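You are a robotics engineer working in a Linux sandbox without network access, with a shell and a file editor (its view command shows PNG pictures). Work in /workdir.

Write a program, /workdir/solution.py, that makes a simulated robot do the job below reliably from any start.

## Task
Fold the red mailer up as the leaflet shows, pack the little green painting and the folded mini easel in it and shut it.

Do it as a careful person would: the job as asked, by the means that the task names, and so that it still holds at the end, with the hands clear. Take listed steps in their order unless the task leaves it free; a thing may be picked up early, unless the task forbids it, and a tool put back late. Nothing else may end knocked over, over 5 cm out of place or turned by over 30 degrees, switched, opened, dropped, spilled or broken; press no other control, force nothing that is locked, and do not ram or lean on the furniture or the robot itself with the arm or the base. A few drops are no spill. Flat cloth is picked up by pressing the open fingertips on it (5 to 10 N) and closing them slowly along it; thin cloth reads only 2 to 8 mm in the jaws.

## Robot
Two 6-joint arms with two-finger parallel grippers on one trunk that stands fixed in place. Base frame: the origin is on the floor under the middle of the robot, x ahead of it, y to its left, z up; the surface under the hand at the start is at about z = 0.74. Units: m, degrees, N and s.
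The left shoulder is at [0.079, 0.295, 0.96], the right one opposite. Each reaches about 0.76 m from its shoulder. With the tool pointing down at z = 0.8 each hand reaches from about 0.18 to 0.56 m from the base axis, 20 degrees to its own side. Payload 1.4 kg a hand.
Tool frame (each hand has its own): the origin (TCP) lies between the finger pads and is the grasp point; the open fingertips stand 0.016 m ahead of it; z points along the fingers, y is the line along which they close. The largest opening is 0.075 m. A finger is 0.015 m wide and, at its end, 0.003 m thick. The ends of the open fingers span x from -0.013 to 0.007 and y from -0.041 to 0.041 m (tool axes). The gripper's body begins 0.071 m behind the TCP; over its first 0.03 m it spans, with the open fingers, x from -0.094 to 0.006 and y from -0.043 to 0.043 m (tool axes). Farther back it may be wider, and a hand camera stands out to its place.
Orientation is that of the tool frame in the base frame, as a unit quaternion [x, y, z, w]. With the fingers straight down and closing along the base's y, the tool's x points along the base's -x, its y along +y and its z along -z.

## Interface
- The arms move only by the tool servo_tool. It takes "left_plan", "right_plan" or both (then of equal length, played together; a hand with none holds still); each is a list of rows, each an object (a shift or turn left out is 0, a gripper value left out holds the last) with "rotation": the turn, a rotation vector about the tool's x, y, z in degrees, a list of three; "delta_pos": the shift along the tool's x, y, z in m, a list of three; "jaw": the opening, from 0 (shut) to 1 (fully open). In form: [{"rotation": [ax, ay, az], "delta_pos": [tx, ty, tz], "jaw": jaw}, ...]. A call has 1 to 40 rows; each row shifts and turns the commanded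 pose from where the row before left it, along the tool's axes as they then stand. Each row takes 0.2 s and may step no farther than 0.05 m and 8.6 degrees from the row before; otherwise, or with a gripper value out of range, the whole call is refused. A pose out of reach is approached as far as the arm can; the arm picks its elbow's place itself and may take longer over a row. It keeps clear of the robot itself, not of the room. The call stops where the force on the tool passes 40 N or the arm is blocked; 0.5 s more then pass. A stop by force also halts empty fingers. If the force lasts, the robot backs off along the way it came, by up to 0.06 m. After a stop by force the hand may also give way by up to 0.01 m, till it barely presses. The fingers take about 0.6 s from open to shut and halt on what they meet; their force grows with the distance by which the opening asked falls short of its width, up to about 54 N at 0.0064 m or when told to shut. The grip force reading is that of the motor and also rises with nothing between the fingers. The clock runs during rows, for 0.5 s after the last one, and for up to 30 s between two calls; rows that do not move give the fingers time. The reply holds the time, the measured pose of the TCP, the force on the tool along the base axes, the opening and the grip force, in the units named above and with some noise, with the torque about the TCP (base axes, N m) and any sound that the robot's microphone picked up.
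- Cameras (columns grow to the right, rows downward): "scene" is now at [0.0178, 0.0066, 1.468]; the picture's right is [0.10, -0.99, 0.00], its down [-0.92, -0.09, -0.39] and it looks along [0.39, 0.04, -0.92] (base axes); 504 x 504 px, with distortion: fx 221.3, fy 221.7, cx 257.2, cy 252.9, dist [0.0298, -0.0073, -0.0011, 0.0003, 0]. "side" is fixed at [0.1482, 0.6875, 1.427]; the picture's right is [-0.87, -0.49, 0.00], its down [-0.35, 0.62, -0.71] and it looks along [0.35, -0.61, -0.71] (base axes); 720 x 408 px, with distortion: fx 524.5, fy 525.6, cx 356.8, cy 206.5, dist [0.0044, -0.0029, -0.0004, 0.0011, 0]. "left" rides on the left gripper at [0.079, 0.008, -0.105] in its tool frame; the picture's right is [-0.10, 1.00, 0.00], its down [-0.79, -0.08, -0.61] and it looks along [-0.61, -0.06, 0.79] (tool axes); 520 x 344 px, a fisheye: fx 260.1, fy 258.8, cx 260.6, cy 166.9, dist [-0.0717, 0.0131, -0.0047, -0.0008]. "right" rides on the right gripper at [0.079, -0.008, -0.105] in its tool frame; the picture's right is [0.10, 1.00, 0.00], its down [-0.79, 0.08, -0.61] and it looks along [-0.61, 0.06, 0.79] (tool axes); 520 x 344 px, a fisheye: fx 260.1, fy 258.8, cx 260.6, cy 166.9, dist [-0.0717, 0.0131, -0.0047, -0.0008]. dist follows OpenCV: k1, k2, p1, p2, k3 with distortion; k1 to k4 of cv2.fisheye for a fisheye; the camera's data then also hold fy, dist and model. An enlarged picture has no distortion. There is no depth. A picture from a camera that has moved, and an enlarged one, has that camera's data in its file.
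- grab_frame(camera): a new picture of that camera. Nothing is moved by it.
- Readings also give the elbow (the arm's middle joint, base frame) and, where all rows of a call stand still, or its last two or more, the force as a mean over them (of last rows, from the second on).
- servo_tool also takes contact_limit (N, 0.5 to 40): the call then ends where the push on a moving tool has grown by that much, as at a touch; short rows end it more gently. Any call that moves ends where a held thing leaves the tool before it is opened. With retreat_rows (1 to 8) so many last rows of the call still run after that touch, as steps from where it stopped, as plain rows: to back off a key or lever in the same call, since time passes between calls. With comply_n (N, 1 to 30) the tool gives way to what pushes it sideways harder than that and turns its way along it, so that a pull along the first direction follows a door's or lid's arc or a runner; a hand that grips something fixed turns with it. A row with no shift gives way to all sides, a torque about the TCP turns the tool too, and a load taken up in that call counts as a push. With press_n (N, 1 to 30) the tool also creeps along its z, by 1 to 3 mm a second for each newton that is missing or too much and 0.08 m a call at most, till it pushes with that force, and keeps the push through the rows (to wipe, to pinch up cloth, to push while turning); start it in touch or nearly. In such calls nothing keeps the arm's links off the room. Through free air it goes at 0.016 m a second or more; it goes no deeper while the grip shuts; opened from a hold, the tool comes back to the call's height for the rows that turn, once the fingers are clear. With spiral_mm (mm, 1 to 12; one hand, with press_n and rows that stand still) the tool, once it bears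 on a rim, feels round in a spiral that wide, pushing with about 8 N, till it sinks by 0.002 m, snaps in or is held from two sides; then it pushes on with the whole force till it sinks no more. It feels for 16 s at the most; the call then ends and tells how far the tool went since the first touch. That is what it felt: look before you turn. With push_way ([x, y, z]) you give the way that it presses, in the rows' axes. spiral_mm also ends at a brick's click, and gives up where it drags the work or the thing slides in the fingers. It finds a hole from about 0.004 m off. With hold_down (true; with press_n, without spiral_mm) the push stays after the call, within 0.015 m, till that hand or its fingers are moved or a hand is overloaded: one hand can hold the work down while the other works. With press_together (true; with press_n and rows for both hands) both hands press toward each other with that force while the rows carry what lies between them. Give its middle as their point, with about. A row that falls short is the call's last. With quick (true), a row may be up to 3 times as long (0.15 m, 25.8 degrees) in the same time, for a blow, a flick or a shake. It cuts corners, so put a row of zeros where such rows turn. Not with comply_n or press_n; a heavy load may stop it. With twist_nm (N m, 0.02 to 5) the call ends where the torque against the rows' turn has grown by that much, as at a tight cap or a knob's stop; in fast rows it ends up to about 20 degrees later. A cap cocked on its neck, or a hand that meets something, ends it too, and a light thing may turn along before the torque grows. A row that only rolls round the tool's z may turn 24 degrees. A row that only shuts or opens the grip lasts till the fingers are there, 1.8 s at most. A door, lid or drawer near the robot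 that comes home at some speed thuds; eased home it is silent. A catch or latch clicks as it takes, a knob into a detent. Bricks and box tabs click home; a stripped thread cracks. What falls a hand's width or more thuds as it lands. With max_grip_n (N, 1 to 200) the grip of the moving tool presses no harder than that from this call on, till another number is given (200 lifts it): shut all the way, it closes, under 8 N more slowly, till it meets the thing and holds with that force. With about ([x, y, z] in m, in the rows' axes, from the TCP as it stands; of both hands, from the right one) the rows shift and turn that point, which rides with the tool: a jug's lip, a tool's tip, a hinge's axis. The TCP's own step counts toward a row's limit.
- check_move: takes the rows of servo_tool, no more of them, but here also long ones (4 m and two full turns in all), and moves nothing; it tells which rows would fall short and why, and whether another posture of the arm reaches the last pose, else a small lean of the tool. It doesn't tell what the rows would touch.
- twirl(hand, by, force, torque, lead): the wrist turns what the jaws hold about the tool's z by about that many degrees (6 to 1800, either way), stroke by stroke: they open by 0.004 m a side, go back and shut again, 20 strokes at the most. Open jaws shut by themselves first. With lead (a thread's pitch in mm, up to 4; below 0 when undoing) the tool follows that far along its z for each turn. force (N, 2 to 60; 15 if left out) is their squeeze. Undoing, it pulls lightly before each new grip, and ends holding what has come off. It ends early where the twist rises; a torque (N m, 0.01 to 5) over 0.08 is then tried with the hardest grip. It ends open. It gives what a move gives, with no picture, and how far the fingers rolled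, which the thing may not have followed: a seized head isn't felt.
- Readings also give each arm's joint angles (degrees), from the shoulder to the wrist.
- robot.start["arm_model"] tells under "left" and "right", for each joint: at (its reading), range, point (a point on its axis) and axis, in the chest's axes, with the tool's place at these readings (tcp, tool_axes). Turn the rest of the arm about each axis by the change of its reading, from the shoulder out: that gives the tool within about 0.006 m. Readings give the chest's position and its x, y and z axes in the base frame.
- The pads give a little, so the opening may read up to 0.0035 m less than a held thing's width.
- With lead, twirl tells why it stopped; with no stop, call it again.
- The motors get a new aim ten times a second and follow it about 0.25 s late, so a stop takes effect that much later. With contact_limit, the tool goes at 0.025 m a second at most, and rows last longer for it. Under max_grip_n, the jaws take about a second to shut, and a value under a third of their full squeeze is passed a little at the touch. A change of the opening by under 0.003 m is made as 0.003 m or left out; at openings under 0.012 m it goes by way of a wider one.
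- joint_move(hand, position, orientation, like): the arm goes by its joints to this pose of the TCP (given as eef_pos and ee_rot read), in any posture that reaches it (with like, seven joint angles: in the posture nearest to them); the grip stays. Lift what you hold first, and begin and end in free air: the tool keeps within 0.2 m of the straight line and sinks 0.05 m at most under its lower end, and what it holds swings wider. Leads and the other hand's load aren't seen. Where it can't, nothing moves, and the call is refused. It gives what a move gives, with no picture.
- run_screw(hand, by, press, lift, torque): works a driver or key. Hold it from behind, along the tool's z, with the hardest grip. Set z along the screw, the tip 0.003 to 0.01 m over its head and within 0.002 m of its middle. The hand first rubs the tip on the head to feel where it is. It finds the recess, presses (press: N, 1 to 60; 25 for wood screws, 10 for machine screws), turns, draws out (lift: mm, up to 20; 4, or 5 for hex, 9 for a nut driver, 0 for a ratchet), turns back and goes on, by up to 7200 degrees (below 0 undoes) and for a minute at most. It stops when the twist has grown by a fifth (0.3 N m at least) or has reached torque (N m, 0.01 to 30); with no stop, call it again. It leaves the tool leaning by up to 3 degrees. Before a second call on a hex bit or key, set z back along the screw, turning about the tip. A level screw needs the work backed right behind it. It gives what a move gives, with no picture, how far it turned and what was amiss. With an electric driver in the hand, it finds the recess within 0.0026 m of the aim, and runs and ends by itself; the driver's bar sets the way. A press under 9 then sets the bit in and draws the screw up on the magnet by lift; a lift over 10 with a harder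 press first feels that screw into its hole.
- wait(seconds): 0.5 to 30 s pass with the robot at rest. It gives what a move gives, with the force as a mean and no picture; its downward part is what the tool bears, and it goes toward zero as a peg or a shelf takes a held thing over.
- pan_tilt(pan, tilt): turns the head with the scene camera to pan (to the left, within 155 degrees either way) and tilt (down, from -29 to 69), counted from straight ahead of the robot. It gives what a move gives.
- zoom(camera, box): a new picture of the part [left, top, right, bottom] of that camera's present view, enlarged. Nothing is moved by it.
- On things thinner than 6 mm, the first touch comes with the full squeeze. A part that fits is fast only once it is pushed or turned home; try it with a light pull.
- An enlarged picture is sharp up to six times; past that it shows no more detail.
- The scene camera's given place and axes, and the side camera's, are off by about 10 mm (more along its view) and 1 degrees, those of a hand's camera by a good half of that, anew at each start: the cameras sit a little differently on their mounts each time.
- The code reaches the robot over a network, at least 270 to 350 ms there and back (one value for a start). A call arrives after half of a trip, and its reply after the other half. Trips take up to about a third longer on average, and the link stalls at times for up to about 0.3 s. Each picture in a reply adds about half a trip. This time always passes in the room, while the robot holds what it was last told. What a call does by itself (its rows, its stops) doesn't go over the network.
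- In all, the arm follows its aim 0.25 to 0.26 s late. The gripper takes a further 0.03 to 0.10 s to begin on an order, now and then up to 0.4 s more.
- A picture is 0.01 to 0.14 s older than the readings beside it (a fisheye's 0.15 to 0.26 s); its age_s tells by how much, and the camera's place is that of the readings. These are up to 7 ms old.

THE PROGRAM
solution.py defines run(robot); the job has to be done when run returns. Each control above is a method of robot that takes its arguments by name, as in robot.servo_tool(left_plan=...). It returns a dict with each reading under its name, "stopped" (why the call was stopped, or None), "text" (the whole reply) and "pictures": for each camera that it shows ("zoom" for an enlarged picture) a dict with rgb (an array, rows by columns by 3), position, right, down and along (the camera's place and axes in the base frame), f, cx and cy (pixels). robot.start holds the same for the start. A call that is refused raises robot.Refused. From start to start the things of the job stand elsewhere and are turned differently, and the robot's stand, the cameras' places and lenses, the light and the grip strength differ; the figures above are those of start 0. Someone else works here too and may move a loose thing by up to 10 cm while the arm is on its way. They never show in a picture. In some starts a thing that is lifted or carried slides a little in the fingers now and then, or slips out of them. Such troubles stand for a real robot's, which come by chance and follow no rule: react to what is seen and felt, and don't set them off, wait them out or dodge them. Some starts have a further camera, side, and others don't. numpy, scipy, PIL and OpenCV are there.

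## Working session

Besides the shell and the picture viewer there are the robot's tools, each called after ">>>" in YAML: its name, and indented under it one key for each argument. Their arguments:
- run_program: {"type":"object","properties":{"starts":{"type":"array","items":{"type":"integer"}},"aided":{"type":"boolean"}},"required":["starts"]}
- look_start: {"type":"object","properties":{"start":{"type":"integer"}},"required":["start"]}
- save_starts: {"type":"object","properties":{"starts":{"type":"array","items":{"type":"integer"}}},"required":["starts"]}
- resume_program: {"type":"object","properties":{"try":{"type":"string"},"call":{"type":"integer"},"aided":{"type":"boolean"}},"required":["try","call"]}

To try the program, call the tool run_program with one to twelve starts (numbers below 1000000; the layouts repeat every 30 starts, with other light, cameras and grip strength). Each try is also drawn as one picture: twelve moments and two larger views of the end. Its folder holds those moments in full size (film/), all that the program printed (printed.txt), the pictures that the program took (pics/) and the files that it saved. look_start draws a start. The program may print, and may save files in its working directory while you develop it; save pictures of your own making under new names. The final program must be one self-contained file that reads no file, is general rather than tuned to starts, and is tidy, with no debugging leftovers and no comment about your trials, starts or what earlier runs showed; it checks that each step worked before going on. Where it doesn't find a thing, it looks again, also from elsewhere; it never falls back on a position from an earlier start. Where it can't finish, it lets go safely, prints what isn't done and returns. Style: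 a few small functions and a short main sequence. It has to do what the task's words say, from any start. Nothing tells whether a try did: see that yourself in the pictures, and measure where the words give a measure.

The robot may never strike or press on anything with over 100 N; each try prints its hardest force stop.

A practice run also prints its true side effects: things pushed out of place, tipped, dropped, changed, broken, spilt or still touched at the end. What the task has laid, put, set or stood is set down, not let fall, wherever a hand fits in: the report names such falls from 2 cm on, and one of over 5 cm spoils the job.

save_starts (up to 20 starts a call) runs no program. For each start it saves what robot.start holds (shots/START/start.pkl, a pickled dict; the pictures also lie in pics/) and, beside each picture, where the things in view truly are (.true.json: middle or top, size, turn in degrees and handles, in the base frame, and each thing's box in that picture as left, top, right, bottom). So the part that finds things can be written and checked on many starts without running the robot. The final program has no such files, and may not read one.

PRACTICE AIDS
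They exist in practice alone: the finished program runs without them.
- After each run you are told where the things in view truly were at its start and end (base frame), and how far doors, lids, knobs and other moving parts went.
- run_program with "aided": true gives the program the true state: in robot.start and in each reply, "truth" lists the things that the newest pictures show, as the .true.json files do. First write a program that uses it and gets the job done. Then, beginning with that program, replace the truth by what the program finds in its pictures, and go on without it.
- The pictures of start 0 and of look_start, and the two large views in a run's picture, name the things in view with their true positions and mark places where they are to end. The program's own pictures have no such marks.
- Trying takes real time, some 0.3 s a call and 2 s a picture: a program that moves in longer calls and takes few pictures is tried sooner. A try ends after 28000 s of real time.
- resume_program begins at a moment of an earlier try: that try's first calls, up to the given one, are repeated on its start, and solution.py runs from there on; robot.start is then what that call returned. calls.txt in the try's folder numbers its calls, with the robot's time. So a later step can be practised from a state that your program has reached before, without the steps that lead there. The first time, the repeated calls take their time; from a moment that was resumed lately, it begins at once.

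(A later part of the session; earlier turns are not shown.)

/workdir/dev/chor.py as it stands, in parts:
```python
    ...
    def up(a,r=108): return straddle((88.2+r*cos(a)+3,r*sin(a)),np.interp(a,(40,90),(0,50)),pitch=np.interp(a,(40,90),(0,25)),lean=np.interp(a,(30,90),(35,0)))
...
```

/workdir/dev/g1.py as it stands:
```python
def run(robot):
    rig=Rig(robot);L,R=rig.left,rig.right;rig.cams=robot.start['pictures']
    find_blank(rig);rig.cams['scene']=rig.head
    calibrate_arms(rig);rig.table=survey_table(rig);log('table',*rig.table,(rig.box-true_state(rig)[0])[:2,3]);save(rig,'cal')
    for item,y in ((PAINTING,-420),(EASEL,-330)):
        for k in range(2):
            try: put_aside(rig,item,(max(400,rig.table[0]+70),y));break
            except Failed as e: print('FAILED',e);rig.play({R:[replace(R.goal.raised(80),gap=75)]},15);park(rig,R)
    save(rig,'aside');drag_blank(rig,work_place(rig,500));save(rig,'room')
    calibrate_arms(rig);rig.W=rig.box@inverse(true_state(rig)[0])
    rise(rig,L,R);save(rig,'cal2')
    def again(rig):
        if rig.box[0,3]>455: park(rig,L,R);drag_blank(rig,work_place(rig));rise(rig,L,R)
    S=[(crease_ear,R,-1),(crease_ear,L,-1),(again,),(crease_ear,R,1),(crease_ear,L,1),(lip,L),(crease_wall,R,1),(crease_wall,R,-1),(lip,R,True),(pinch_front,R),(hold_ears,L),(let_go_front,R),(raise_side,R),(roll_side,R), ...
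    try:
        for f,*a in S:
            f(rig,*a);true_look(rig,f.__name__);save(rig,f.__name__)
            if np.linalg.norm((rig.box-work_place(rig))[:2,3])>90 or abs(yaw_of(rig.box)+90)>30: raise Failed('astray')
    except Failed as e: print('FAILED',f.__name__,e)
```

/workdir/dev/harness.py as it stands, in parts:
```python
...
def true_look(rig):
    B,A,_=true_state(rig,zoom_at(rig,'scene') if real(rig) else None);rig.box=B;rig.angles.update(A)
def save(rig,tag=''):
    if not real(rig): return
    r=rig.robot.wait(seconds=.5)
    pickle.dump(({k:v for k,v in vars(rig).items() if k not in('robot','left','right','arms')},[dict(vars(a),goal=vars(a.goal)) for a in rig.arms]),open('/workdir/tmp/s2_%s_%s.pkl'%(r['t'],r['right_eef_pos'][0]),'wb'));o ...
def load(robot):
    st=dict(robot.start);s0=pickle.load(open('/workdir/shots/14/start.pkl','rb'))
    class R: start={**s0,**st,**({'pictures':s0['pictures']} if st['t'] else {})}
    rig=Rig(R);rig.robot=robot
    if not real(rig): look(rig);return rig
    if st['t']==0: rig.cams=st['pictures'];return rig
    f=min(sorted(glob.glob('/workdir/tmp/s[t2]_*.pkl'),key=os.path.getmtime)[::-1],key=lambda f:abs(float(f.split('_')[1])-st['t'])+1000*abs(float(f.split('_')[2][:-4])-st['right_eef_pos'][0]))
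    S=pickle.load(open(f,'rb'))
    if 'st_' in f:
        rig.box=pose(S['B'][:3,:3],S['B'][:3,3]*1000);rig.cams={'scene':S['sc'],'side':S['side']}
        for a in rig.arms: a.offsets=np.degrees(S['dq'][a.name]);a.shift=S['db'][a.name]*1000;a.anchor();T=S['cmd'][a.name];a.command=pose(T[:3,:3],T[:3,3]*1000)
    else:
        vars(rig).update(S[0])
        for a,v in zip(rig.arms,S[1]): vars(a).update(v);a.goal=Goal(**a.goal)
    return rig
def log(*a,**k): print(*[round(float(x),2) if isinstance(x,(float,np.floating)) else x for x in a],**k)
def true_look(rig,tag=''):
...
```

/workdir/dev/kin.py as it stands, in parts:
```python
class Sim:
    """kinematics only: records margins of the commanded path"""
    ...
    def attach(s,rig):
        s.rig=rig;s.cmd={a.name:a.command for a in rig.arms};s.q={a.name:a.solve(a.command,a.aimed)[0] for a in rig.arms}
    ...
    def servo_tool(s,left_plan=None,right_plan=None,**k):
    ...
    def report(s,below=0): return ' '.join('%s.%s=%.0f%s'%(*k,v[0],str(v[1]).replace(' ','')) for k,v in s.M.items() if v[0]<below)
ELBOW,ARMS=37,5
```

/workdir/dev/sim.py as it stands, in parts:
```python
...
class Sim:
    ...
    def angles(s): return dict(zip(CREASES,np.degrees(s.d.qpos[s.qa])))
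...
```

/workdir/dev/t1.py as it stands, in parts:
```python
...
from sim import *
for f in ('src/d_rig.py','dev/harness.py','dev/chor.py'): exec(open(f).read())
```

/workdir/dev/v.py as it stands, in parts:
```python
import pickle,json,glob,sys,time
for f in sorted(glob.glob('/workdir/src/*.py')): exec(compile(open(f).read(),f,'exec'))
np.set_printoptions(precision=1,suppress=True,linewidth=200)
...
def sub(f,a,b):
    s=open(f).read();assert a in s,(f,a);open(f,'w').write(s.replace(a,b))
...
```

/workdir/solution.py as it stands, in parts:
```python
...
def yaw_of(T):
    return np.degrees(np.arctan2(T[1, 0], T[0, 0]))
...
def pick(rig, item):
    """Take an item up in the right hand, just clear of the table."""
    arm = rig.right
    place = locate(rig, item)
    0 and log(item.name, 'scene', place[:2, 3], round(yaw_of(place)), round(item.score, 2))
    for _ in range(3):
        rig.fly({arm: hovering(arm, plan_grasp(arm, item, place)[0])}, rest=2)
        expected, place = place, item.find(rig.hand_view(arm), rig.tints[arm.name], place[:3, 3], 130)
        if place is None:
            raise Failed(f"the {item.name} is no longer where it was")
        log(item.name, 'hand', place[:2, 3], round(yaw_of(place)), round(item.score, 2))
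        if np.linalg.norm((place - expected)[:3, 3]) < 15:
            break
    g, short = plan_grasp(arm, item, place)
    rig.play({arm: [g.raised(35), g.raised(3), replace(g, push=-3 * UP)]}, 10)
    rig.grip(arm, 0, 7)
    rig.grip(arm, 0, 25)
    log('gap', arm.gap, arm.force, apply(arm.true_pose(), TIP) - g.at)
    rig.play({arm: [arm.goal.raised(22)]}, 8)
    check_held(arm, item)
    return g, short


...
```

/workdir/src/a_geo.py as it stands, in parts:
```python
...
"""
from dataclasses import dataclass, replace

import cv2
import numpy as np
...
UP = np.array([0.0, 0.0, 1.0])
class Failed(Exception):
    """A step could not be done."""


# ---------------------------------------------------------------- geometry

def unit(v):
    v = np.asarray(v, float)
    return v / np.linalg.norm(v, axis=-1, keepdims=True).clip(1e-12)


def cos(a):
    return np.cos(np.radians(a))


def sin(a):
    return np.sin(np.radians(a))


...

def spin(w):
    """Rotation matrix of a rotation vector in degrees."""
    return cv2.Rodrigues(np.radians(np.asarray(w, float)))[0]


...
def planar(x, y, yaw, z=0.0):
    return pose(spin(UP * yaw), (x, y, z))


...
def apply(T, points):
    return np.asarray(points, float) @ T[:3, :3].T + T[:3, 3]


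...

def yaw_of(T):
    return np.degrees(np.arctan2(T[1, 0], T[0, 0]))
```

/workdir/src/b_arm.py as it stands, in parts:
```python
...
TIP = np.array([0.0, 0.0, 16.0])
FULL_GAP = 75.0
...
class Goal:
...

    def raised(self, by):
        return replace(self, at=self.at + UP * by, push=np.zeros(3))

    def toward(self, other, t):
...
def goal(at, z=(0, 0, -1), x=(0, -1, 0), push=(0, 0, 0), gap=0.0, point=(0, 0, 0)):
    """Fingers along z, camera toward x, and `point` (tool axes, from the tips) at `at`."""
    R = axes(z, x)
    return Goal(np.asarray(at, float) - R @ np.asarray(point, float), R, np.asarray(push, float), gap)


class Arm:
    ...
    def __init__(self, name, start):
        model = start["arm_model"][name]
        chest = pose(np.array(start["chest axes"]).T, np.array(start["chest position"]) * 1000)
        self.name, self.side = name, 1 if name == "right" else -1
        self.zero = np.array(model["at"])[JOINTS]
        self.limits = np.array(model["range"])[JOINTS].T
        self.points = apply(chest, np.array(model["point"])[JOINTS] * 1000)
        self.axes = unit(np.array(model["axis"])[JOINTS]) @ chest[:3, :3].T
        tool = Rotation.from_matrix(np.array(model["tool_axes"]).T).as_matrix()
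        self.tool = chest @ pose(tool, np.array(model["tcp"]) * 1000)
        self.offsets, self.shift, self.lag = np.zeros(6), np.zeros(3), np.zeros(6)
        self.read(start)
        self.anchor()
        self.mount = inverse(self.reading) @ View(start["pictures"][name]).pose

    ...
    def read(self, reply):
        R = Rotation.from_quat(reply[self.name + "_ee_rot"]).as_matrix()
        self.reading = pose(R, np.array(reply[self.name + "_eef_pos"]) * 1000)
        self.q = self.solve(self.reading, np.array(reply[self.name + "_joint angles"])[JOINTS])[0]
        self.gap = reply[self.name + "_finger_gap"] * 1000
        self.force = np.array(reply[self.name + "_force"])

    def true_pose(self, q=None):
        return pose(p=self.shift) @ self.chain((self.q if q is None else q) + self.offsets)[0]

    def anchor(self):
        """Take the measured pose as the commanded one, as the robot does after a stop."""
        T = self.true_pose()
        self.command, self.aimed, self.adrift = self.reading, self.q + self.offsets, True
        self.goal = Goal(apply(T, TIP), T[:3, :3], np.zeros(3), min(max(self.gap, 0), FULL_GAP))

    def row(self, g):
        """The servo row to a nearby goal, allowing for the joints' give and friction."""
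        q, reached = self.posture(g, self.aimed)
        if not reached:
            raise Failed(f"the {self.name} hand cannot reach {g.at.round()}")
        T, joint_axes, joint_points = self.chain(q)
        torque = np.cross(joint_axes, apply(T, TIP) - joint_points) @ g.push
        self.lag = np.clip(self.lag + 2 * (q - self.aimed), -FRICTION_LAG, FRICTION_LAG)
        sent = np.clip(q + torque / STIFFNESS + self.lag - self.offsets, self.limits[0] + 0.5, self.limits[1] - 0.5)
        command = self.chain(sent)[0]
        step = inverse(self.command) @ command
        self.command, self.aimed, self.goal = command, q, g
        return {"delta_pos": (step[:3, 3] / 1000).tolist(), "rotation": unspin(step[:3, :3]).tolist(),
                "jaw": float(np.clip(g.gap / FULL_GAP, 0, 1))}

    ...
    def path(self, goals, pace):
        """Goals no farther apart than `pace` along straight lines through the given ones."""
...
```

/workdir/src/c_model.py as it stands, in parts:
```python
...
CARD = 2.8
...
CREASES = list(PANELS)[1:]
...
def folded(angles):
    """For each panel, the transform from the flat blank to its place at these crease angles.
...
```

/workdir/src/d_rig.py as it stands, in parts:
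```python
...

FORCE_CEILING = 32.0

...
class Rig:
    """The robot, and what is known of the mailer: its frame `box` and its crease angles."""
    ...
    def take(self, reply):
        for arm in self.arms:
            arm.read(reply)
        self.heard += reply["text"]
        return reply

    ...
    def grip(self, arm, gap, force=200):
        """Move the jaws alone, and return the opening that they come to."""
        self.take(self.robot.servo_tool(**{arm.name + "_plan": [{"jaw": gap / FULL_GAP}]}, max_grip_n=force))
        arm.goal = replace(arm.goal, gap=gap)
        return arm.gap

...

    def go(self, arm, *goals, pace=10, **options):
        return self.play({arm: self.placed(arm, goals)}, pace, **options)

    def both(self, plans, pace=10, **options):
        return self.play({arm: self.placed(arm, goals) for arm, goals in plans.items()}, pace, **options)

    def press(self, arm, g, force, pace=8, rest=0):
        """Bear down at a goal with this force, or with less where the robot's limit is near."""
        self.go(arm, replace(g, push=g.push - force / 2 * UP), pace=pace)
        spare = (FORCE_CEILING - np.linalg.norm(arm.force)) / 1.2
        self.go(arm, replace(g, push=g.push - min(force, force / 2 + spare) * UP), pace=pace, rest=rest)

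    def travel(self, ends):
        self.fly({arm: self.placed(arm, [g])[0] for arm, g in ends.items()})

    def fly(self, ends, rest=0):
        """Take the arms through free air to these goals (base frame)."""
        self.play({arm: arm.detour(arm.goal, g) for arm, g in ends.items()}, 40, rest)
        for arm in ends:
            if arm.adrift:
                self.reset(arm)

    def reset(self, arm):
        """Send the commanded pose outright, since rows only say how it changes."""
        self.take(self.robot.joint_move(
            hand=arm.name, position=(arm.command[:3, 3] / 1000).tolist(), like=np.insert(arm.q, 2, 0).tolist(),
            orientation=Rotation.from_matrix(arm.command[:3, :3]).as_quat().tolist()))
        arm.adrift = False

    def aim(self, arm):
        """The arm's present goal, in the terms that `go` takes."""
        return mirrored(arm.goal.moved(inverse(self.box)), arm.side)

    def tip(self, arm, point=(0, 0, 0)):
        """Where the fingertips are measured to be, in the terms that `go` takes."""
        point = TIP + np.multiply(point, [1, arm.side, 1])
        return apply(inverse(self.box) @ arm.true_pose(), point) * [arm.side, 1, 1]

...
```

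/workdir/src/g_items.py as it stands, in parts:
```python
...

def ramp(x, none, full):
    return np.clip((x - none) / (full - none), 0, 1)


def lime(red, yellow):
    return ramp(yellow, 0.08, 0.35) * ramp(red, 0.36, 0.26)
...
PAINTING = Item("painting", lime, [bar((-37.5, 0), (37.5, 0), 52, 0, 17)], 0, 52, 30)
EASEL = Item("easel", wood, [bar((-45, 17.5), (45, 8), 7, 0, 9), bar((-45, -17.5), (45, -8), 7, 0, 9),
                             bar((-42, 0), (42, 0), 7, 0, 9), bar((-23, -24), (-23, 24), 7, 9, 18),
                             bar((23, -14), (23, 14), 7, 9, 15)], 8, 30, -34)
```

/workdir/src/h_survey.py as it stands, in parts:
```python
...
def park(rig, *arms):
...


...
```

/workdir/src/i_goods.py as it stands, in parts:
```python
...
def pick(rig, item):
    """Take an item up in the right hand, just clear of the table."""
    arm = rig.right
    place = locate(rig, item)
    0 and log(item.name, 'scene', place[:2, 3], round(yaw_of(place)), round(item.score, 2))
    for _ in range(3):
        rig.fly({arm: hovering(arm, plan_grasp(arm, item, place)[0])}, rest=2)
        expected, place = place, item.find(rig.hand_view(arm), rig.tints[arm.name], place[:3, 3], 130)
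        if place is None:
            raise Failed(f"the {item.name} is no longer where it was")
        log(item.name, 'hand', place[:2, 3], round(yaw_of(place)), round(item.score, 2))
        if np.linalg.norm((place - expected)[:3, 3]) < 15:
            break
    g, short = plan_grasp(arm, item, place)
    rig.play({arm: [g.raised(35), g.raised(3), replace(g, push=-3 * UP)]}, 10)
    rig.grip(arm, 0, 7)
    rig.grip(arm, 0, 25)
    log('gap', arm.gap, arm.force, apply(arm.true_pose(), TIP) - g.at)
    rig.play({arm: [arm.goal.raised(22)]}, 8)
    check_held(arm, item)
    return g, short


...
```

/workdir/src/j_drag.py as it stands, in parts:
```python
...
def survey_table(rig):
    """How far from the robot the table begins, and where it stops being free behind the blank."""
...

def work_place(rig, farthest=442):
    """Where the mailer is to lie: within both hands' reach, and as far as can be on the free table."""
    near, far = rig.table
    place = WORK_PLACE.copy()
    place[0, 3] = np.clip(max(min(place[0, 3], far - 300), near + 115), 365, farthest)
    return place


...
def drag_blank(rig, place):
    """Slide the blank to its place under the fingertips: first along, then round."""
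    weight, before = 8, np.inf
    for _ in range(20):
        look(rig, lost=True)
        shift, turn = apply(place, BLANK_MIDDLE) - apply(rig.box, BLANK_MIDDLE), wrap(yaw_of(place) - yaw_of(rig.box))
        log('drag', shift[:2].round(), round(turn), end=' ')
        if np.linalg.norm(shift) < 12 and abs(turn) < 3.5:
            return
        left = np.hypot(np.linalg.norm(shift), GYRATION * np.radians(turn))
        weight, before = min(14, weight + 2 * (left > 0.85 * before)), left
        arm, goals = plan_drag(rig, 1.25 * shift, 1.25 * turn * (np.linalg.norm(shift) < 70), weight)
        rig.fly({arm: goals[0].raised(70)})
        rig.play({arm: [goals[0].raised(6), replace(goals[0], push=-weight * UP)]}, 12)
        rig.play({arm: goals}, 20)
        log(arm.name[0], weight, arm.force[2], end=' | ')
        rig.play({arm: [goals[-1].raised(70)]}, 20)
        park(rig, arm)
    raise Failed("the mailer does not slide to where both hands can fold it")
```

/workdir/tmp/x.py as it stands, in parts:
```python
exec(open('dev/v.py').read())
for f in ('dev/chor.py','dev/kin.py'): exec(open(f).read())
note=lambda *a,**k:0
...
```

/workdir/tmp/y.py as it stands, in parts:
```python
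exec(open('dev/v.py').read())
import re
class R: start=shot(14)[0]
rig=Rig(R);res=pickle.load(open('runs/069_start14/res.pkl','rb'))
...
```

```bash
cd /workdir; mv dev/chor.py dev/chor_066.py; cat > src/k_crease.py <<'E'


# ---------------------------------------------------------------- creasing the blank

U, V = np.eye(3)[:2]


def on(panel, point, **angles):
    """Where a point of a panel is at these angles, given by kind of crease."""
    return apply(folded({name: angles.get(name.split()[-1], 0) for name in CREASES})[panel], point)


def rise(rig, *arms):
    """Take the hands up off the mailer and out to its sides."""
    rig.both({arm: [rig.aim(arm).raised(4)] for arm in arms}, pace=7)
    rig.both({arm: [rig.aim(arm).raised(max(0, 120 - rig.aim(arm).at[2]))] for arm in arms}, pace=40)
    rig.travel({arm: goal((225, -30, 170), (-0.3, 0, -1), gap=arm.goal.gap) for arm in arms})


def hold_down(rig, arm, u, v, force=19):
    g = goal((u, v, 2), HOLD(v), U)
    rig.go(arm, g.raised(90), g.raised(20), pace=40)
    rig.go(arm, g.raised(3), pace=8)
    rig.press(arm, g, force)


def lever(hinge, v, angle, radius, lean, inward=0, onward=0, lift=0):
    """Shut fingers with their flat against a panel that stands at `angle` on a crease along v."""
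    out, ahead = U * cos(angle) + UP * sin(angle), UP * cos(angle) - U * sin(angle)
    z = -sin(lean), np.interp(v, (-80, 0, 80), TILT), -cos(lean)
    return goal((hinge, v, lift) + radius * out, z, push=onward * ahead - inward * out, point=(0, 2, 0))


def pry(rig, arm, hinge, edge, v):
    """Lift a flat panel's edge off the table by the friction of the fingers pushed against it."""
    at, r = partial(lever, hinge, v), edge - hinge
    g = at(0, r + 6, -5)
    rig.go(arm, g.raised(90), g.raised(20), pace=40)
    rig.go(arm, g.raised(5), g.pushing(-7 * UP), at(0, r, -5, 13, -7), pace=5)
    rig.go(arm, *[at(a, r, -5 - 0.4 * a, 10, 1) for a in range(5, 51, 5)], pace=8)
    rig.go(arm, at(45, r + 15, -8), at(15, r + 15, 10), pace=15)


def crease_ear(rig, arm, end):
    """Lay an ear right over, so that it springs back to stand upright."""
    v = 78 * end
    at = partial(lever, 85, v)
    hold_down(rig, rig.other(arm), 25, v)
    pry(rig, arm, 85, 137, v)
    over = [at(a, 40, 25, lift=a / 35) for a in range(20, 181, 20)]
    rig.go(arm, at(4, 60, 25), at(6, 44, 25), *over, at(180, 40, 25, onward=4, lift=5), pace=12)
    rig.go(arm, *[at(a, 40, 25, lift=5) for a in range(160, 59, -25)], pace=25)
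    rise(rig, *rig.arms)


def curl_side(rig, arm):
    """Bend the end of a side wall up far enough for a finger to get under it."""
    hold_down(rig, rig.other(arm), 45, 15)
    pry(rig, arm, 154, 210.5, 0)
    rise(rig, *rig.arms)


def on_ear(end, spot, gap, angle, inward=0, onward=0, off=0):
    """Fingers laid across an ear's edge, with its wall at `angle`; end is 1 at the back, -1 in front."""
    at = on("right back ear", (*spot, CARD / 2), back=angle, ear=94)
    out, flip = unit((at - (0, 56.5, CARD / 2)) * [0, 1, 1]), np.array([1, end, 1])
    pitch, flank = np.interp(angle, (0, 60), (42, 30)), gap / 2 or np.interp(angle, (50, 70), (-5, 5))
    return goal((at + off * out) * flip, (-cos(pitch), 0.09 * (gap > 0), -sin(pitch)), -UP,
                (onward * np.cross(U, out) - inward * out) * flip, gap, point=(6, -end * flank, -22))


def crease_wall(rig, arm, end):
    """Stand the front or back wall up by its ear; it springs halfway back."""
    at = partial(on_ear, end, (124, 105), 0)
    hold_down(rig, rig.other(arm), 30, 0)
    rig.go(arm, at(0, off=15).raised(70), at(0, off=15), pace=30)
    rig.go(arm, at(0, 3), *[at(a, 6.5, 4 + 0.7 * end) for a in (*range(0, 91, 10), 97)])
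    rig.go(arm, *[at(a, 2) for a in (85, 70, 55)], at(42), at(42, off=15), pace=15)
    rise(rig, *rig.arms)
E
cat > src/l_tray.py <<'E'


# ---------------------------------------------------------------- putting up the tray

def front_grip(angle, gap, height=32):
    slant = max(angle, 78)
    return goal(on("front", (48, -56.5 - height, CARD / 2), front=angle), (-0.5, cos(slant), -sin(slant)), U, gap=gap)


def pinch_front(rig, arm):
    """Stand the front wall up between the fingers, and hold the mailer by it."""
    g = front_grip(rig.angles["front"], 40, 42).shifted(-5 * V)
    rig.go(arm, g.raised(90), g.raised(40), pace=40)
    rig.go(arm, g, pace=12)
    rig.go(arm, front_grip(60, 26, 38), front_grip(75, 14, 34), front_grip(89, 8), pace=7)
    rig.go(arm, front_grip(89, 0), front_grip(89, 0).pushing(-10 * UP), rest=2)
    require(1 < arm.gap < 5, "the front wall is not between the fingers")


def let_go_front(rig, arm):
    rig.go(arm, front_grip(89, 0), front_grip(89, 12), rest=2)
    rig.go(arm, front_grip(89, 12, 75), pace=12)
    rise(rig, arm)


def hold_ears(rig, arm):
    """Draw the back wall up by its ear and bear on both ears of this side, which keeps both walls up."""
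    at, first = partial(on_ear, 1, (103, 112.5), 62), rig.angles["back"]
    rig.go(arm, at(first, off=12).raised(60), at(first, off=12), pace=30)
    rig.go(arm, at(first, 6), *[at(first + t * (92 - first), 10, 7 * t) for t in np.linspace(0, 1, 9)], pace=7)
    g = replace(at(92), at=at(92).at * [1, 0, 1])
    rig.go(arm, g.pushing(-5 * V - 8 * UP), pace=5)
    rig.press(arm, g.pushing(-3 * V), 26, pace=5)


def straddle(u, z, gap, pitch=25, lean=0):
    """Fingers either side of a side wall, the inner one at (u, z)."""
    along = -sin(lean), sin(pitch) * cos(lean), -cos(pitch) * cos(lean)
    return goal((u, -8, z), along, gap=gap, point=(0, gap / 2 + 1, 0))


def raise_side(rig, arm):
    """Get a finger under a side wall's curled end and swing the whole side upright."""
    def at(angle):
        opened = ramp(angle, 40, 90)
        return straddle(91.2 + 108 * cos(angle), 108 * sin(angle), 50 * opened, 25 * opened, 35 * ramp(angle, 90, 30))

    under = [straddle(u, z, 0, 0, 35) for u, z in ((222, 3), (207, 3), (200, 14))]
    rig.go(arm, under[0].raised(90), under[0].raised(20), pace=40)
    rig.go(arm, *under, pace=6)
    rig.go(arm, *map(at, range(20, 91, 10)))


def roll_side(rig, arm):
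    """Roll the inner wall over the ears with one finger while the other keeps the outer wall up."""
    def at(angle):
        r = np.interp(angle, (0, 45, 90, 150), (42, 38, 40, 51))
        u = 88.2 - 6.8 * ramp(angle, 0, 90) - r * sin(angle) + 3 * cos(angle)
        return straddle(u, 60.4 + r * cos(angle) + 3 * sin(angle), 50 if angle <= 90 else 90 - u)

    rig.go(arm, *map(at, (*range(15, 91, 15), *range(100, 151, 10))),
           straddle(64, 9, 26), straddle(74, 11, 16), straddle(84, 13, 0), pace=12, rest=4, max_grip_n=200)


def side_grip(z, gap):
    return goal((85, -8, z), (0, sin(25), -cos(25)), gap=gap)


def seat_side(rig, arm):
    """Draw the pinched side wall down and press on its top, so that its tabs click into their slots."""
    rig.go(arm, side_grip(13, 0).pushing(-15 * UP))
    rig.grip(arm, 0, 7)
    rig.go(arm, side_grip(8, 0).pushing(-14 * UP), pace=3)
    rig.go(arm, side_grip(9, 0))
    rig.grip(arm, 24)
    rig.go(arm, side_grip(75, 24), side_grip(75, 4), pace=15, rest=1)
    rig.go(arm, side_grip(65, 4), pace=6)
    rig.press(arm, side_grip(64, 4), 25, pace=6, rest=2)
    rig.go(arm, side_grip(65, 4), side_grip(80, 4), pace=15)


def hold_side(rig, arm):
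    rig.go(arm, side_grip(80, 26), side_grip(25, 26), side_grip(25, 0), side_grip(25, 0).pushing(-8 * UP), pace=12)


def let_go_side(rig, arm):
    rig.grip(arm, 20)
    rig.go(arm, rig.aim(arm).raised(70), pace=15)
    rise(rig, arm)
E
cat > src/m_lid.py <<'E'


# ---------------------------------------------------------------- shutting the lid

def sideways(at, pitch, yaw=0, **more):
    """Fingers that come in from the side, with the camera under them."""
    return goal(at, (-cos(pitch) * cos(yaw), cos(pitch) * sin(yaw), -sin(pitch)), -UP, **more)


def outside(panel, spot, off=0, **angles):
    """A point this far off the outer face of a part of the lid, and the way into that face."""
    at = on(panel, (*spot, -off), back=90, **angles)
    return at, on(panel, (*spot, 1 - off), back=90, **angles) - at


def hold_lid(rig, arm):
    g = sideways((66, 57, 105), 30, gap=40)
    rig.travel({arm: g.backed(95)})
    rig.go(arm, g, pace=15)
    rig.go(arm, g.opened(0), rest=2)
    rig.go(arm, g.opened(0).pushing(-8 * UP))
    require(1 < arm.gap < 5, "the lid is not between the fingers")


def let_go_lid(rig, arm):
    rig.grip(arm, 30)
    rig.go(arm, rig.aim(arm).backed(0), rig.aim(arm).backed(90), pace=15)


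def crease_wing(rig, arm):
    """Fold a wing flat on the lid with one finger, and end pinching both with the other behind."""
    def at(angle, off=1):
        point, inward = outside("right wing", (np.interp(angle, (90, 170), (116, 106)), 167), off, wing=angle)
        gap = min(56, 66 - point[1]) if angle > 90 else 56
        return sideways(point, 26, push=3 * inward * (angle < 130 and off == 1), gap=gap, point=(0, gap / 2 + 1, 0))

    pinch = sideways((56, 54, 102), 25)
    rig.travel({arm: at(0, 18).backed(35)})
    rig.go(arm, at(0, 18), *map(at, range(0, 151, 15)), pinch, pinch.pushing(-8 * UP), rest=2)


def let_go_wing(rig, arm):
    rig.grip(arm, 20)
    rig.go(arm, sideways((56, 54, 102), 25, gap=20), sideways((64, 30, 105), 25, gap=FULL_GAP),
           sideways((100, 30, 120), 28, gap=FULL_GAP), pace=12)


def crease_flap(rig, arm):
    def at(angle, force=7, off=2):
        point, inward = outside("flap", (25, 268), off, flap=angle)
        return sideways(point, *FLAPWAY, push=force * inward)

    rig.travel({arm: at(0, 0, 15).backed(60)})
    rig.go(arm, at(0, 0, 15), at(0, 0), *map(at, range(10, 91, 10)))
    rig.go(arm, at(70, 3), at(45, 0), at(45, 0, 20).backed(60), pace=20)
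    rise(rig, arm)


def hold_top(rig, arm):
    """Bear on the top of a side wall, clear of the lid's way."""
    g = sideways((85, -24, 62), 30, gap=36, point=(6, 0, 0))
    rig.travel({arm: g.backed(40).raised(30)})
    rig.go(arm, g.raised(10), g, pace=8)
    rig.press(arm, g, 22)


def guide(rig, arm, *goals):
    """Go through the goals one by one, making up for how far the fingers trailed at the last."""
    lead = np.zeros(3)
    for g in goals:
        rig.go(arm, g.shifted(lead), pace=8)
        lead = np.clip(lead - 0.8 * (rig.tip(arm) - g.at), -15, 15)


def tuck(rig, arm):
    """Bring the lid down with one finger while the other keeps the flap bent in, then press it home."""
    def hand(at, lean, gap, finger, push):
        R = spin(U * lean)
        return goal(at, R @ (-1, 0, -1), R @ -UP, push, gap, (6, finger * gap / 2, 0))

    def by_flap(lid, flap, force, off=0):
        point, inward = outside("flap", (-15, 262), off, lid=lid, flap=flap)
        return hand(point, np.interp(flap, (60, 116), (5, -12)), 58, 1, force * inward)

    def by_both(lid):
        low, in_flap = outside("flap", (-15, 259), lid=lid, flap=116)
        high, in_lid = outside("lid", (-15, np.interp(lid, (5, 60), (200, 185))), lid=lid)
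        span = high - low
        return hand(high, np.degrees(np.arctan2(span[2], span[1])), np.linalg.norm(span), -1, 4 * in_flap + 3 * in_lid)

    def by_lid(lid, force):
        point, inward = outside("lid", (-15, 185), lid=lid)
        return hand(point, -8, 62, -1, force * inward)

    other, first = rig.other(arm), by_flap(0, rig.angles["flap"], 0, 25)
    rig.travel({arm: first.shifted(130 * U)})
    rig.go(arm, first, pace=30)
    guide(rig, arm, by_flap(0, rig.angles["flap"], 0), by_flap(7, 80, 2), by_flap(5, 100, 3), by_flap(0, 116, 4),
          *map(by_both, (5, 17, 30, 42, 52, 60, 69)))
    rig.go(arm, by_lid(71, 6), pace=6)
    rig.go(other, rig.aim(other).raised(4), rig.aim(other).raised(4).backed(40), pace=8)
    rig.go(arm, by_lid(90, 15), pace=6)
    rise(rig, arm)
    rise(rig, other)
E
python3 - <<'E'
exec(open('dev/v.py').read().replace("sorted(glob.glob('/workdir/src/*.py'))","sorted(glob.glob('/workdir/src/[a-j]*.py'))"))
sub('src/a_geo.py','from dataclasses import dataclass, replace\n','from dataclasses import dataclass, replace\nfrom functools import partial\n')
sub('src/a_geo.py','''be done."""
''','''be done."""


def require(condition, complaint):
    if not condition:
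        raise Failed(complaint)
''')
sub('src/a_geo.py','\n\n\n\ndef yaw_of','\n\ndef yaw_of')
sub('src/g_items.py','''def ramp(x, none, full):
    return np.clip((x - none) / (full - none), 0, 1)


''','')
sub('src/a_geo.py','def spin(w)','''def ramp(x, none, full):
    return np.clip((x - none) / (full - none), 0, 1)


def spin(w)''')
sub('src/b_arm.py','''    def raised(self, by):
        return replace(self, at=self.at + UP * by, push=np.zeros(3))
''','''    def shifted(self, by):
        return replace(self, at=self.at + by)

    def pushing(self, force):
        return replace(self, push=force)

    def opened(self, gap):
        return replace(self, gap=gap)

    def raised(self, by):
        return self.shifted(by * UP).pushing(np.zeros(3))

    def backed(self, by):
        return self.shifted(-by * self.R[:, 2]).pushing(np.zeros(3))
''')
E
cat > tmp/k.py <<'E'
exec(open('dev/v.py').read())
exec(open('dev/kin.py').read())
require=lambda *a:0;ELBOW,ARMS=42,15
HOLD=lambda v:(-.6,0,-1);TILT=(0,0,.27);FLAPWAY=(40,-5)
ALL=lambda L,R:[(crease_ear,a,e) for a in (R,L) for e in (1,-1)]+[(curl_side,L),(crease_wall,R,1),(crease_wall,R,-1),(curl_side,R),(hold_down,L,45,15),(pinch_front,R),(rise,L),(hold_ears,L),(let_go_front,R),(raise_side,R),(roll_side,R),(seat_side,R),(hold_side,R),(rise,L),(raise_side,L),(roll_side,L),(seat_side,L),(rise,L),(let_go_side,R),(hold_lid,L),(crease_wing,R),(let_go_lid,L),(crease_wing,L),(let_go_wing,R),(crease_flap,R),(hold_top,R),(let_go_wing,L),(tuck,L)]
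def check(box,seq=ALL,below=0):
    s=Sim();rig=Rig(s);s.attach(rig);L,R=rig.left,rig.right;rig.box=planar(*box,740);rig.angles.update(front=44,back=35,flap=55)
    park(rig,L,R);rise(rig,L,R)
    for f,*a in seq(L,R):
        s.step=f.__name__+(str(a[1]) if len(a)==2 and type(a[1])==int else '')
        try: f(rig,*a)
        except Failed as e: print(s.step,e);s.attach(rig)
    return s.report(below)
if len(sys.argv)>1:
    for b in eval(sys.argv[1]): print(b,check(b))
E
time python3 tmp/k.py "[(x,10,-91) for x in (372,400,430,442)]"
```

```text
(372, 10, -91) crease_ear1.arms=-27(97,80,29) crease_ear-1.arms=-24(94,-68,28) roll_side.arms=-7(-67,-7,38)
(400, 10, -91) crease_ear1.arms=-25(97,80,29) crease_ear-1.arms=-22(95,-69,28) roll_side.arms=-4(-67,-7,38)
(430, 10, -91) crease_ear1.arms=-23(97,79,28) crease_ear1.relbow=-2(97,79,28) crease_ear-1.arms=-20(95,-70,28) roll_side.arms=-1(-67,-7,37) crease_flap.relbow=-2(72,76,249)
(442, 10, -91) crease_ear1.lelbow=-1(-98,78,28) crease_ear1.arms=-23(97,78,28) crease_ear1.relbow=-14(97,78,28) crease_ear-1.arms=-19(96,-70,28) roll_side.arms=-0(-67,-7,37) crease_flap.relbow=-16(72,76,249) crease_flap.rJ5=-3(72,76,249) tuck.lelbow=-5(16,55,146)
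real	0m15.595s
user	0m15.712s
sys	0m0.032s
```

```bash
cd /workdir; cat > tmp/x.py <<'E'
exec(open('tmp/k.py').read())
for end,opts in ((1,[(h,t,T) for h in (.6,.72) for t in (-.15,0,.8) for T in (.27,.4)]),(-1,[(h,t,T) for h in (.6,.72) for t in (0,.3,.5) for T in (0,-.15)])):
  for h,t,T in opts:
    HOLD=lambda v:(-h,t,-1);TILT=(T,0,T)
    print(end,h,t,T,'|'.join(re.sub(r'\(.*?\)|crease_ear-?1\.','',check((x,10,-91),lambda L,R:[(crease_ear,R,end)])) for x in (370,435)))
E
sed -i 's/^import pickle,json,glob,sys,time/import pickle,json,glob,sys,time,re/' dev/v.py; python3 tmp/x.py
```

```text
crease_ear1 the left hand cannot reach [513.  34. 860.]
1 0.6 -0.15 0.27 arms=-28|lelbow=-16 arms=-26 relbow=-6
crease_ear1 the left hand cannot reach [513.  34. 860.]
1 0.6 -0.15 0.4 arms=-26|lelbow=-16 arms=-26
1 0.6 0 0.27 arms=-28|arms=-23 relbow=-6
1 0.6 0 0.4 arms=-26|arms=-22
1 0.6 0.8 0.27 |relbow=-6
1 0.6 0.8 0.4 |
1 0.72 -0.15 0.27 arms=-12|lelbow=-13 arms=-11 relbow=-6
1 0.72 -0.15 0.4 arms=-12|lelbow=-13 arms=-12
1 0.72 0 0.27 arms=-11|arms=-7 relbow=-6
1 0.72 0 0.4 arms=-10|arms=-6
1 0.72 0.8 0.27 |relbow=-6
1 0.72 0.8 0.4 |
-1 0.6 0 0 arms=-25|arms=-20
-1 0.6 0 -0.15 arms=-3|
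-1 0.6 0.3 0 |
-1 0.6 0.3 -0.15 |
-1 0.6 0.5 0 |
-1 0.6 0.5 -0.15 |
-1 0.72 0 0 arms=-10|arms=-5
-1 0.72 0 -0.15 |
-1 0.72 0.3 0 |
-1 0.72 0.3 -0.15 |
-1 0.72 0.5 0 |
-1 0.72 0.5 -0.15 |
```

```bash
cd /workdir; cat runs/*/printed.txt | grep -o ">>.*" | sed 's/[0-9.]\+/N/g' | sort | uniq -c | sort -rn | cut -c1-220 | head -20
```

```text
      5 >> stopped in row N (left hand): the force on the tool passed its limit at N N (the readings are from after the stop); the commanded pose is now the measured one
      4 >> right hand out of reach, approached as far as the arm can: row N (row N: the arm would meet the robot's body; short by N m and N degrees)
      2 >> right hand out of reach, approached as far as the arm can: row N (row N: the arm would meet the other arm; short by N m and N degrees)
      2 >> heard: click, click
      1 >> stopped in row N (right hand): the force on the tool passed its limit at N N (the readings are from after the stop); the commanded pose is now the measured one
      1 >> right hand out of reach, approached as far as the arm can: row N (row N: the arm is stretched; short by N m and N degrees)
      1 >> left hand out of reach, approached as far as the arm can: row N (row N: the arm would meet the other arm; short by N m and N degrees)
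      1 >> heard: thud
```

```bash
cd /workdir; cat runs/*/printed.txt | grep -i -E "left the|leaves|slipp" | cut -c1-220 | head -5; grep -n "def play" -A24 src/d_rig.py | head -40; grep -n "HOLD\|TILT\|FLAPWAY" src/*.py
```

```text
FAILED stopped in row 4 (right hand): the held thing left the tool; the commanded pose is now the measured one
stopped in row 4 (right hand): the held thing left the tool; the commanded pose is now the measured one
<run_path>.Failed: stopped in row 4 (right hand): the held thing left the tool; the commanded pose is now the measured one
<run_path>.Failed: stopped in row 1 (right hand): the held thing left the tool; the commanded pose is now the measured one
FAILED stopped in row 22 (right hand): the held thing left the tool; the commanded pose is now the measured one
30:    def play(self, plans, pace, rest=0, **options):
31-        """Take the arms through their goals (base frame) together."""
32-        paths = {arm: arm.path(goals, pace) for arm, goals in plans.items()}
33-        length = max(map(len, paths.values())) + rest
34-        for first in range(0, length, 40):
35-            before = {arm: vars(arm).copy() for arm in paths}
36-            try:
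37-                rows = {arm.name + "_plan": [arm.row(path[min(i, len(path) - 1)])
38-                                             for i in range(first, min(first + 40, length))]
39-                        for arm, path in paths.items()}
40-                reply = self.take(self.robot.servo_tool(**rows, **options))
41-            except (Failed, self.robot.Refused) as error:
42-                for arm, state in before.items():
43-                    vars(arm).update(state)
44-                raise Failed(str(error)) from error
45-            if reply["stopped"] or "out of reach" in reply["text"]:
46-                for arm in self.arms if reply["stopped"] else paths:
47-                    arm.anchor()
48-                raise Failed(reply["stopped"] or "a move fell short")
49-
50-    def grip(self, arm, gap, force=200):
51-        """Move the jaws alone, and return the opening that they come to."""
52-        self.take(self.robot.servo_tool(**{arm.name + "_plan": [{"jaw": gap / FULL_GAP}]}, max_grip_n=force))
53-        arm.goal = replace(arm.goal, gap=gap)
54-        return arm.gap
src/k_crease.py:21:    g = goal((u, v, 2), HOLD(v), U)
src/k_crease.py:30:    z = -sin(lean), np.interp(v, (-80, 0, 80), TILT), -cos(lean)
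src/m_lid.py:51:        return sideways(point, *FLAPWAY, push=force * inward)
```

```bash
cd /workdir; python3 - <<'E'
exec(open('dev/v.py').read())
s=open('src/d_rig.py').read()
s=s[:s.index('    def play(')]+'''    def send(self, paths):
        """Play one call's worth of goals, and return why the robot stopped, if it did."""
        before = {arm: vars(arm).copy() for arm in paths}
        try:
            rows = {arm.name + "_plan": [arm.row(g) for g in path] for arm, path in paths.items()}
            reply = self.take(self.robot.servo_tool(**rows))
        except (Failed, self.robot.Refused) as error:
            for arm, state in before.items():
                vars(arm).update(state)
            raise Failed(str(error)) from error
        for arm in paths:
            arm.adrift |= "out of reach" in reply["text"]
        short = max(map(float, re.findall(r"short by (\\d+\\.\\d+) m", reply["text"])), default=0)
        return reply["stopped"] or ("a hand cannot get where it should" if short > 0.012 else None)

    def play(self, plans, pace, rest=0, patience=2):
        """Take the arms through their goals (base frame) together, then stand for `rest` rows."""
        paths = {arm: arm.path(goals, pace) for arm, goals in plans.items()}
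        length = max(map(len, paths.values())) + rest
        paths = {arm: path + path[-1:] * (length - len(path)) for arm, path in paths.items()}
        for first in range(0, length, 40):
            stop = self.send({arm: path[first:first + 40] for arm, path in paths.items()})
            if stop:
                row = min(first + min(map(int, re.findall(r"row (\\d+)", stop)), default=1), length) - 1
                self.regain({arm: paths[arm][row] if arm in paths else arm.goal for arm in self.arms}, stop, patience)
                self.play({arm: path[row:] for arm, path in paths.items()}, pace, 0, patience - 1)
                return

    def regain(self, goals, stop, patience):
        """Take up the pushes that a stop has ended, more gently, unless a hand has run into something."""
        for arm, g in goals.items():
            arm.anchor(g.gap)
            arm.effort *= 0.8 if "force" in stop and arm.name in stop else 1
        pressing = any(arm.name in stop and np.linalg.norm(g.push) > 5 for arm, g in goals.items())
        require(patience and (pressing or "held thing" in stop), stop)
        self.play({arm: [g] for arm, g in goals.items()}, 12, patience=0)

'''+s[s.index('    def grip('):]
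s=s.replace('''            if arm.adrift:
                self.reset(arm)
''','''            if arm.adrift or np.linalg.norm(apply(arm.true_pose(), TIP) - arm.goal.at) > 6:
                self.reset(arm)
''').replace("        arm.adrift = False\n","        arm.adrift, arm.effort = False, 1.0\n").replace("arm.goal = replace(arm.goal, gap=gap)\n        return arm.gap","arm.goal = arm.goal.opened(gap)").replace('"""Move the jaws alone, and return the opening that they come to."""','"""Move the jaws alone; they keep to this squeeze till the next such call."""')
s=s.replace("pace=10, **options):\n        return self","pace=10, rest=0):\n        self").replace("pace, **options)","pace, rest)")
s=s.replace("replace(g, push=g.push - force / 2 * UP)","g.pushing(g.push - force / 2 * UP)").replace("replace(g, push=g.push - min(force, force / 2 + spare) * UP)","g.pushing(g.push - min(force, force / 2 + spare) * UP)").replace("FORCE_CEILING = 32.0","FORCE_CEILING = 30.0")
open('src/d_rig.py','w').write(s)
sub('src/a_geo.py','from dataclasses','import re\nfrom dataclasses')
sub('src/b_arm.py','def anchor(self):','def anchor(self, gap=FULL_GAP):')
sub('src/b_arm.py','np.zeros(3), min(max(self.gap, 0), FULL_GAP))','np.zeros(3), gap)')
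sub('src/b_arm.py','self.lag = np.zeros(6), np.zeros(3), np.zeros(6)','self.lag, self.effort = np.zeros(6), np.zeros(3), np.zeros(6), 1.0')
sub('src/b_arm.py','joint_points) @ g.push','joint_points) @ g.push * self.effort')
sub('src/l_tray.py',', max_grip_n=200','')
sub('src/k_crease.py','''def hold_down(rig, arm, u, v, force=19):
    g = goal((u, v, 2), HOLD(v), U)''','''def hold_down(rig, arm, u, v):
    """Pin the blank to the table, with the wrist leant out of the other hand's way."""
    g = goal((u, v, 2), (-0.65, np.interp(v, (-80, 0, 20, 80), (0.25, 0, 0, 0.7)), -1), U)''')
sub('src/k_crease.py','rig.press(arm, g, force)','rig.press(arm, g, 21)')
sub('src/k_crease.py','TILT','(-0.1, 0, 0.38)')
sub('src/m_lid.py','*FLAPWAY','40, 5')
sub('src/i_goods.py','''[g.raised(35), g.raised(3), replace(g, push=-3 * UP)]}, 10)
    rig.grip(arm, 0, 7)
    rig.grip(arm, 0, 25)''','''[g.raised(35), g.raised(3), g.pushing(-UP)]}, 10)
    rig.grip(arm, 0, 25)''')
sub('dev/harness.py',"vars(a).update(v);a.goal","a.effort=1.;vars(a).update(v);a.goal")
sub('dev/g1.py',open('dev/g1.py').read().split('    S=')[1].split('\n')[0],"[(crease_ear,R,-1),(crease_ear,L,-1),(again,),(crease_ear,R,1),(crease_ear,L,1),(curl_side,L),(curl_side,R),(crease_wall,R,1),(crease_wall,R,-1),(hold_down,L,45,15),(pinch_front,R),(rise,L),(hold_ears,L),(let_go_front,R),(raise_side,R),(roll_side,R),(seat_side,R),(hold_side,R),(rise,L),(raise_side,L),(roll_side,L),(seat_side,L),(rise,L),(let_go_side,R),(park,R),(pack,PAINTING),(pack,EASEL),(rise,R),(hold_lid,L),(crease_wing,R),(let_go_lid,L),(crease_wing,L),(let_go_wing,R),(crease_flap,R),(hold_top,R),(let_go_wing,L),(tuck,L)]")
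sub('src/j_drag.py',"farthest=442","farthest=430")
sub('src/j_drag.py',"near + 115), 365, farthest)","near + 108), 380, farthest)")
sub('src/j_drag.py',"np.linalg.norm(shift) < 12 and","np.linalg.norm(shift / (10, 16, 1)) < 1 and")
E
grep -n "options" src/*.py; python3 tmp/k.py "[(x,y,t) for x,y,t in ((368,10,-91),(400,10,-91),(430,10,-91),(440,10,-91),(430,25,-87),(430,-5,-95),(372,25,-95),(372,-5,-87))]"
```

```text
(368, 10, -91) roll_side.arms=-8(-67,-7,38)
(400, 10, -91) roll_side.arms=-4(-67,-7,38)
(430, 10, -91) roll_side.arms=-1(-67,-7,37)
(440, 10, -91) roll_side.arms=-0(-67,-7,37) tuck.lelbow=-3(16,55,146)
(430, 25, -87) roll_side.arms=-1(-67,-7,38)
(430, -5, -95) roll_side.arms=-1(-67,-7,37) tuck.lelbow=-11(16,55,146)
(372, 25, -95) roll_side.arms=-6(-67,-7,38)
(372, -5, -87) roll_side.arms=-8(-67,-7,38)
```

```bash
cd /workdir; cat > mk2 <<'E'
#!/bin/sh
cd /workdir; cat src/*.py dev/harness.py "$@" > solution.py; python3 -c "exec(open('solution.py').read())"
E
python3 - <<'E'
exec(open('dev/v.py').read())
sub('dev/g1.py',"(curl_side,R),(crease_wall,R,1),(crease_wall,R,-1),","(crease_wall,R,1),(crease_wall,R,-1),(curl_side,R),")
sub('dev/g1.py',"save(rig,'aside');","save(rig,'aside');rig.table=survey_table(rig);log(*rig.table);")
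sub('dev/g1.py',">455",">441")
sub('dev/g1.py',"f(rig,*a);true_look(rig,f.__name__);","f(rig,*a)\n            if f in(again,hold_down): continue\n            true_look(rig,f.__name__);")
sub('src/j_drag.py',"        log('drag', shift[:2].round(), round(turn), end=' ')\n","")
sub('src/j_drag.py',"log(arm.name[0], weight, arm.force[2], end=' | ')","log(f'{arm.name[0]}{weight}:{left:.0f}', end=' ')")
sub('src/i_goods.py',"        log(item.name, 'hand', place[:2, 3], round(yaw_of(place)), round(item.score, 2))\n","")
sub('src/i_goods.py',"log('gap', arm.gap, arm.force, apply(arm.true_pose(), TIP) - g.at)","log('gap', arm.gap, arm.force[2], end=' ')")
E
./mk2 dev/g1.py
```

```text
(no output)
```

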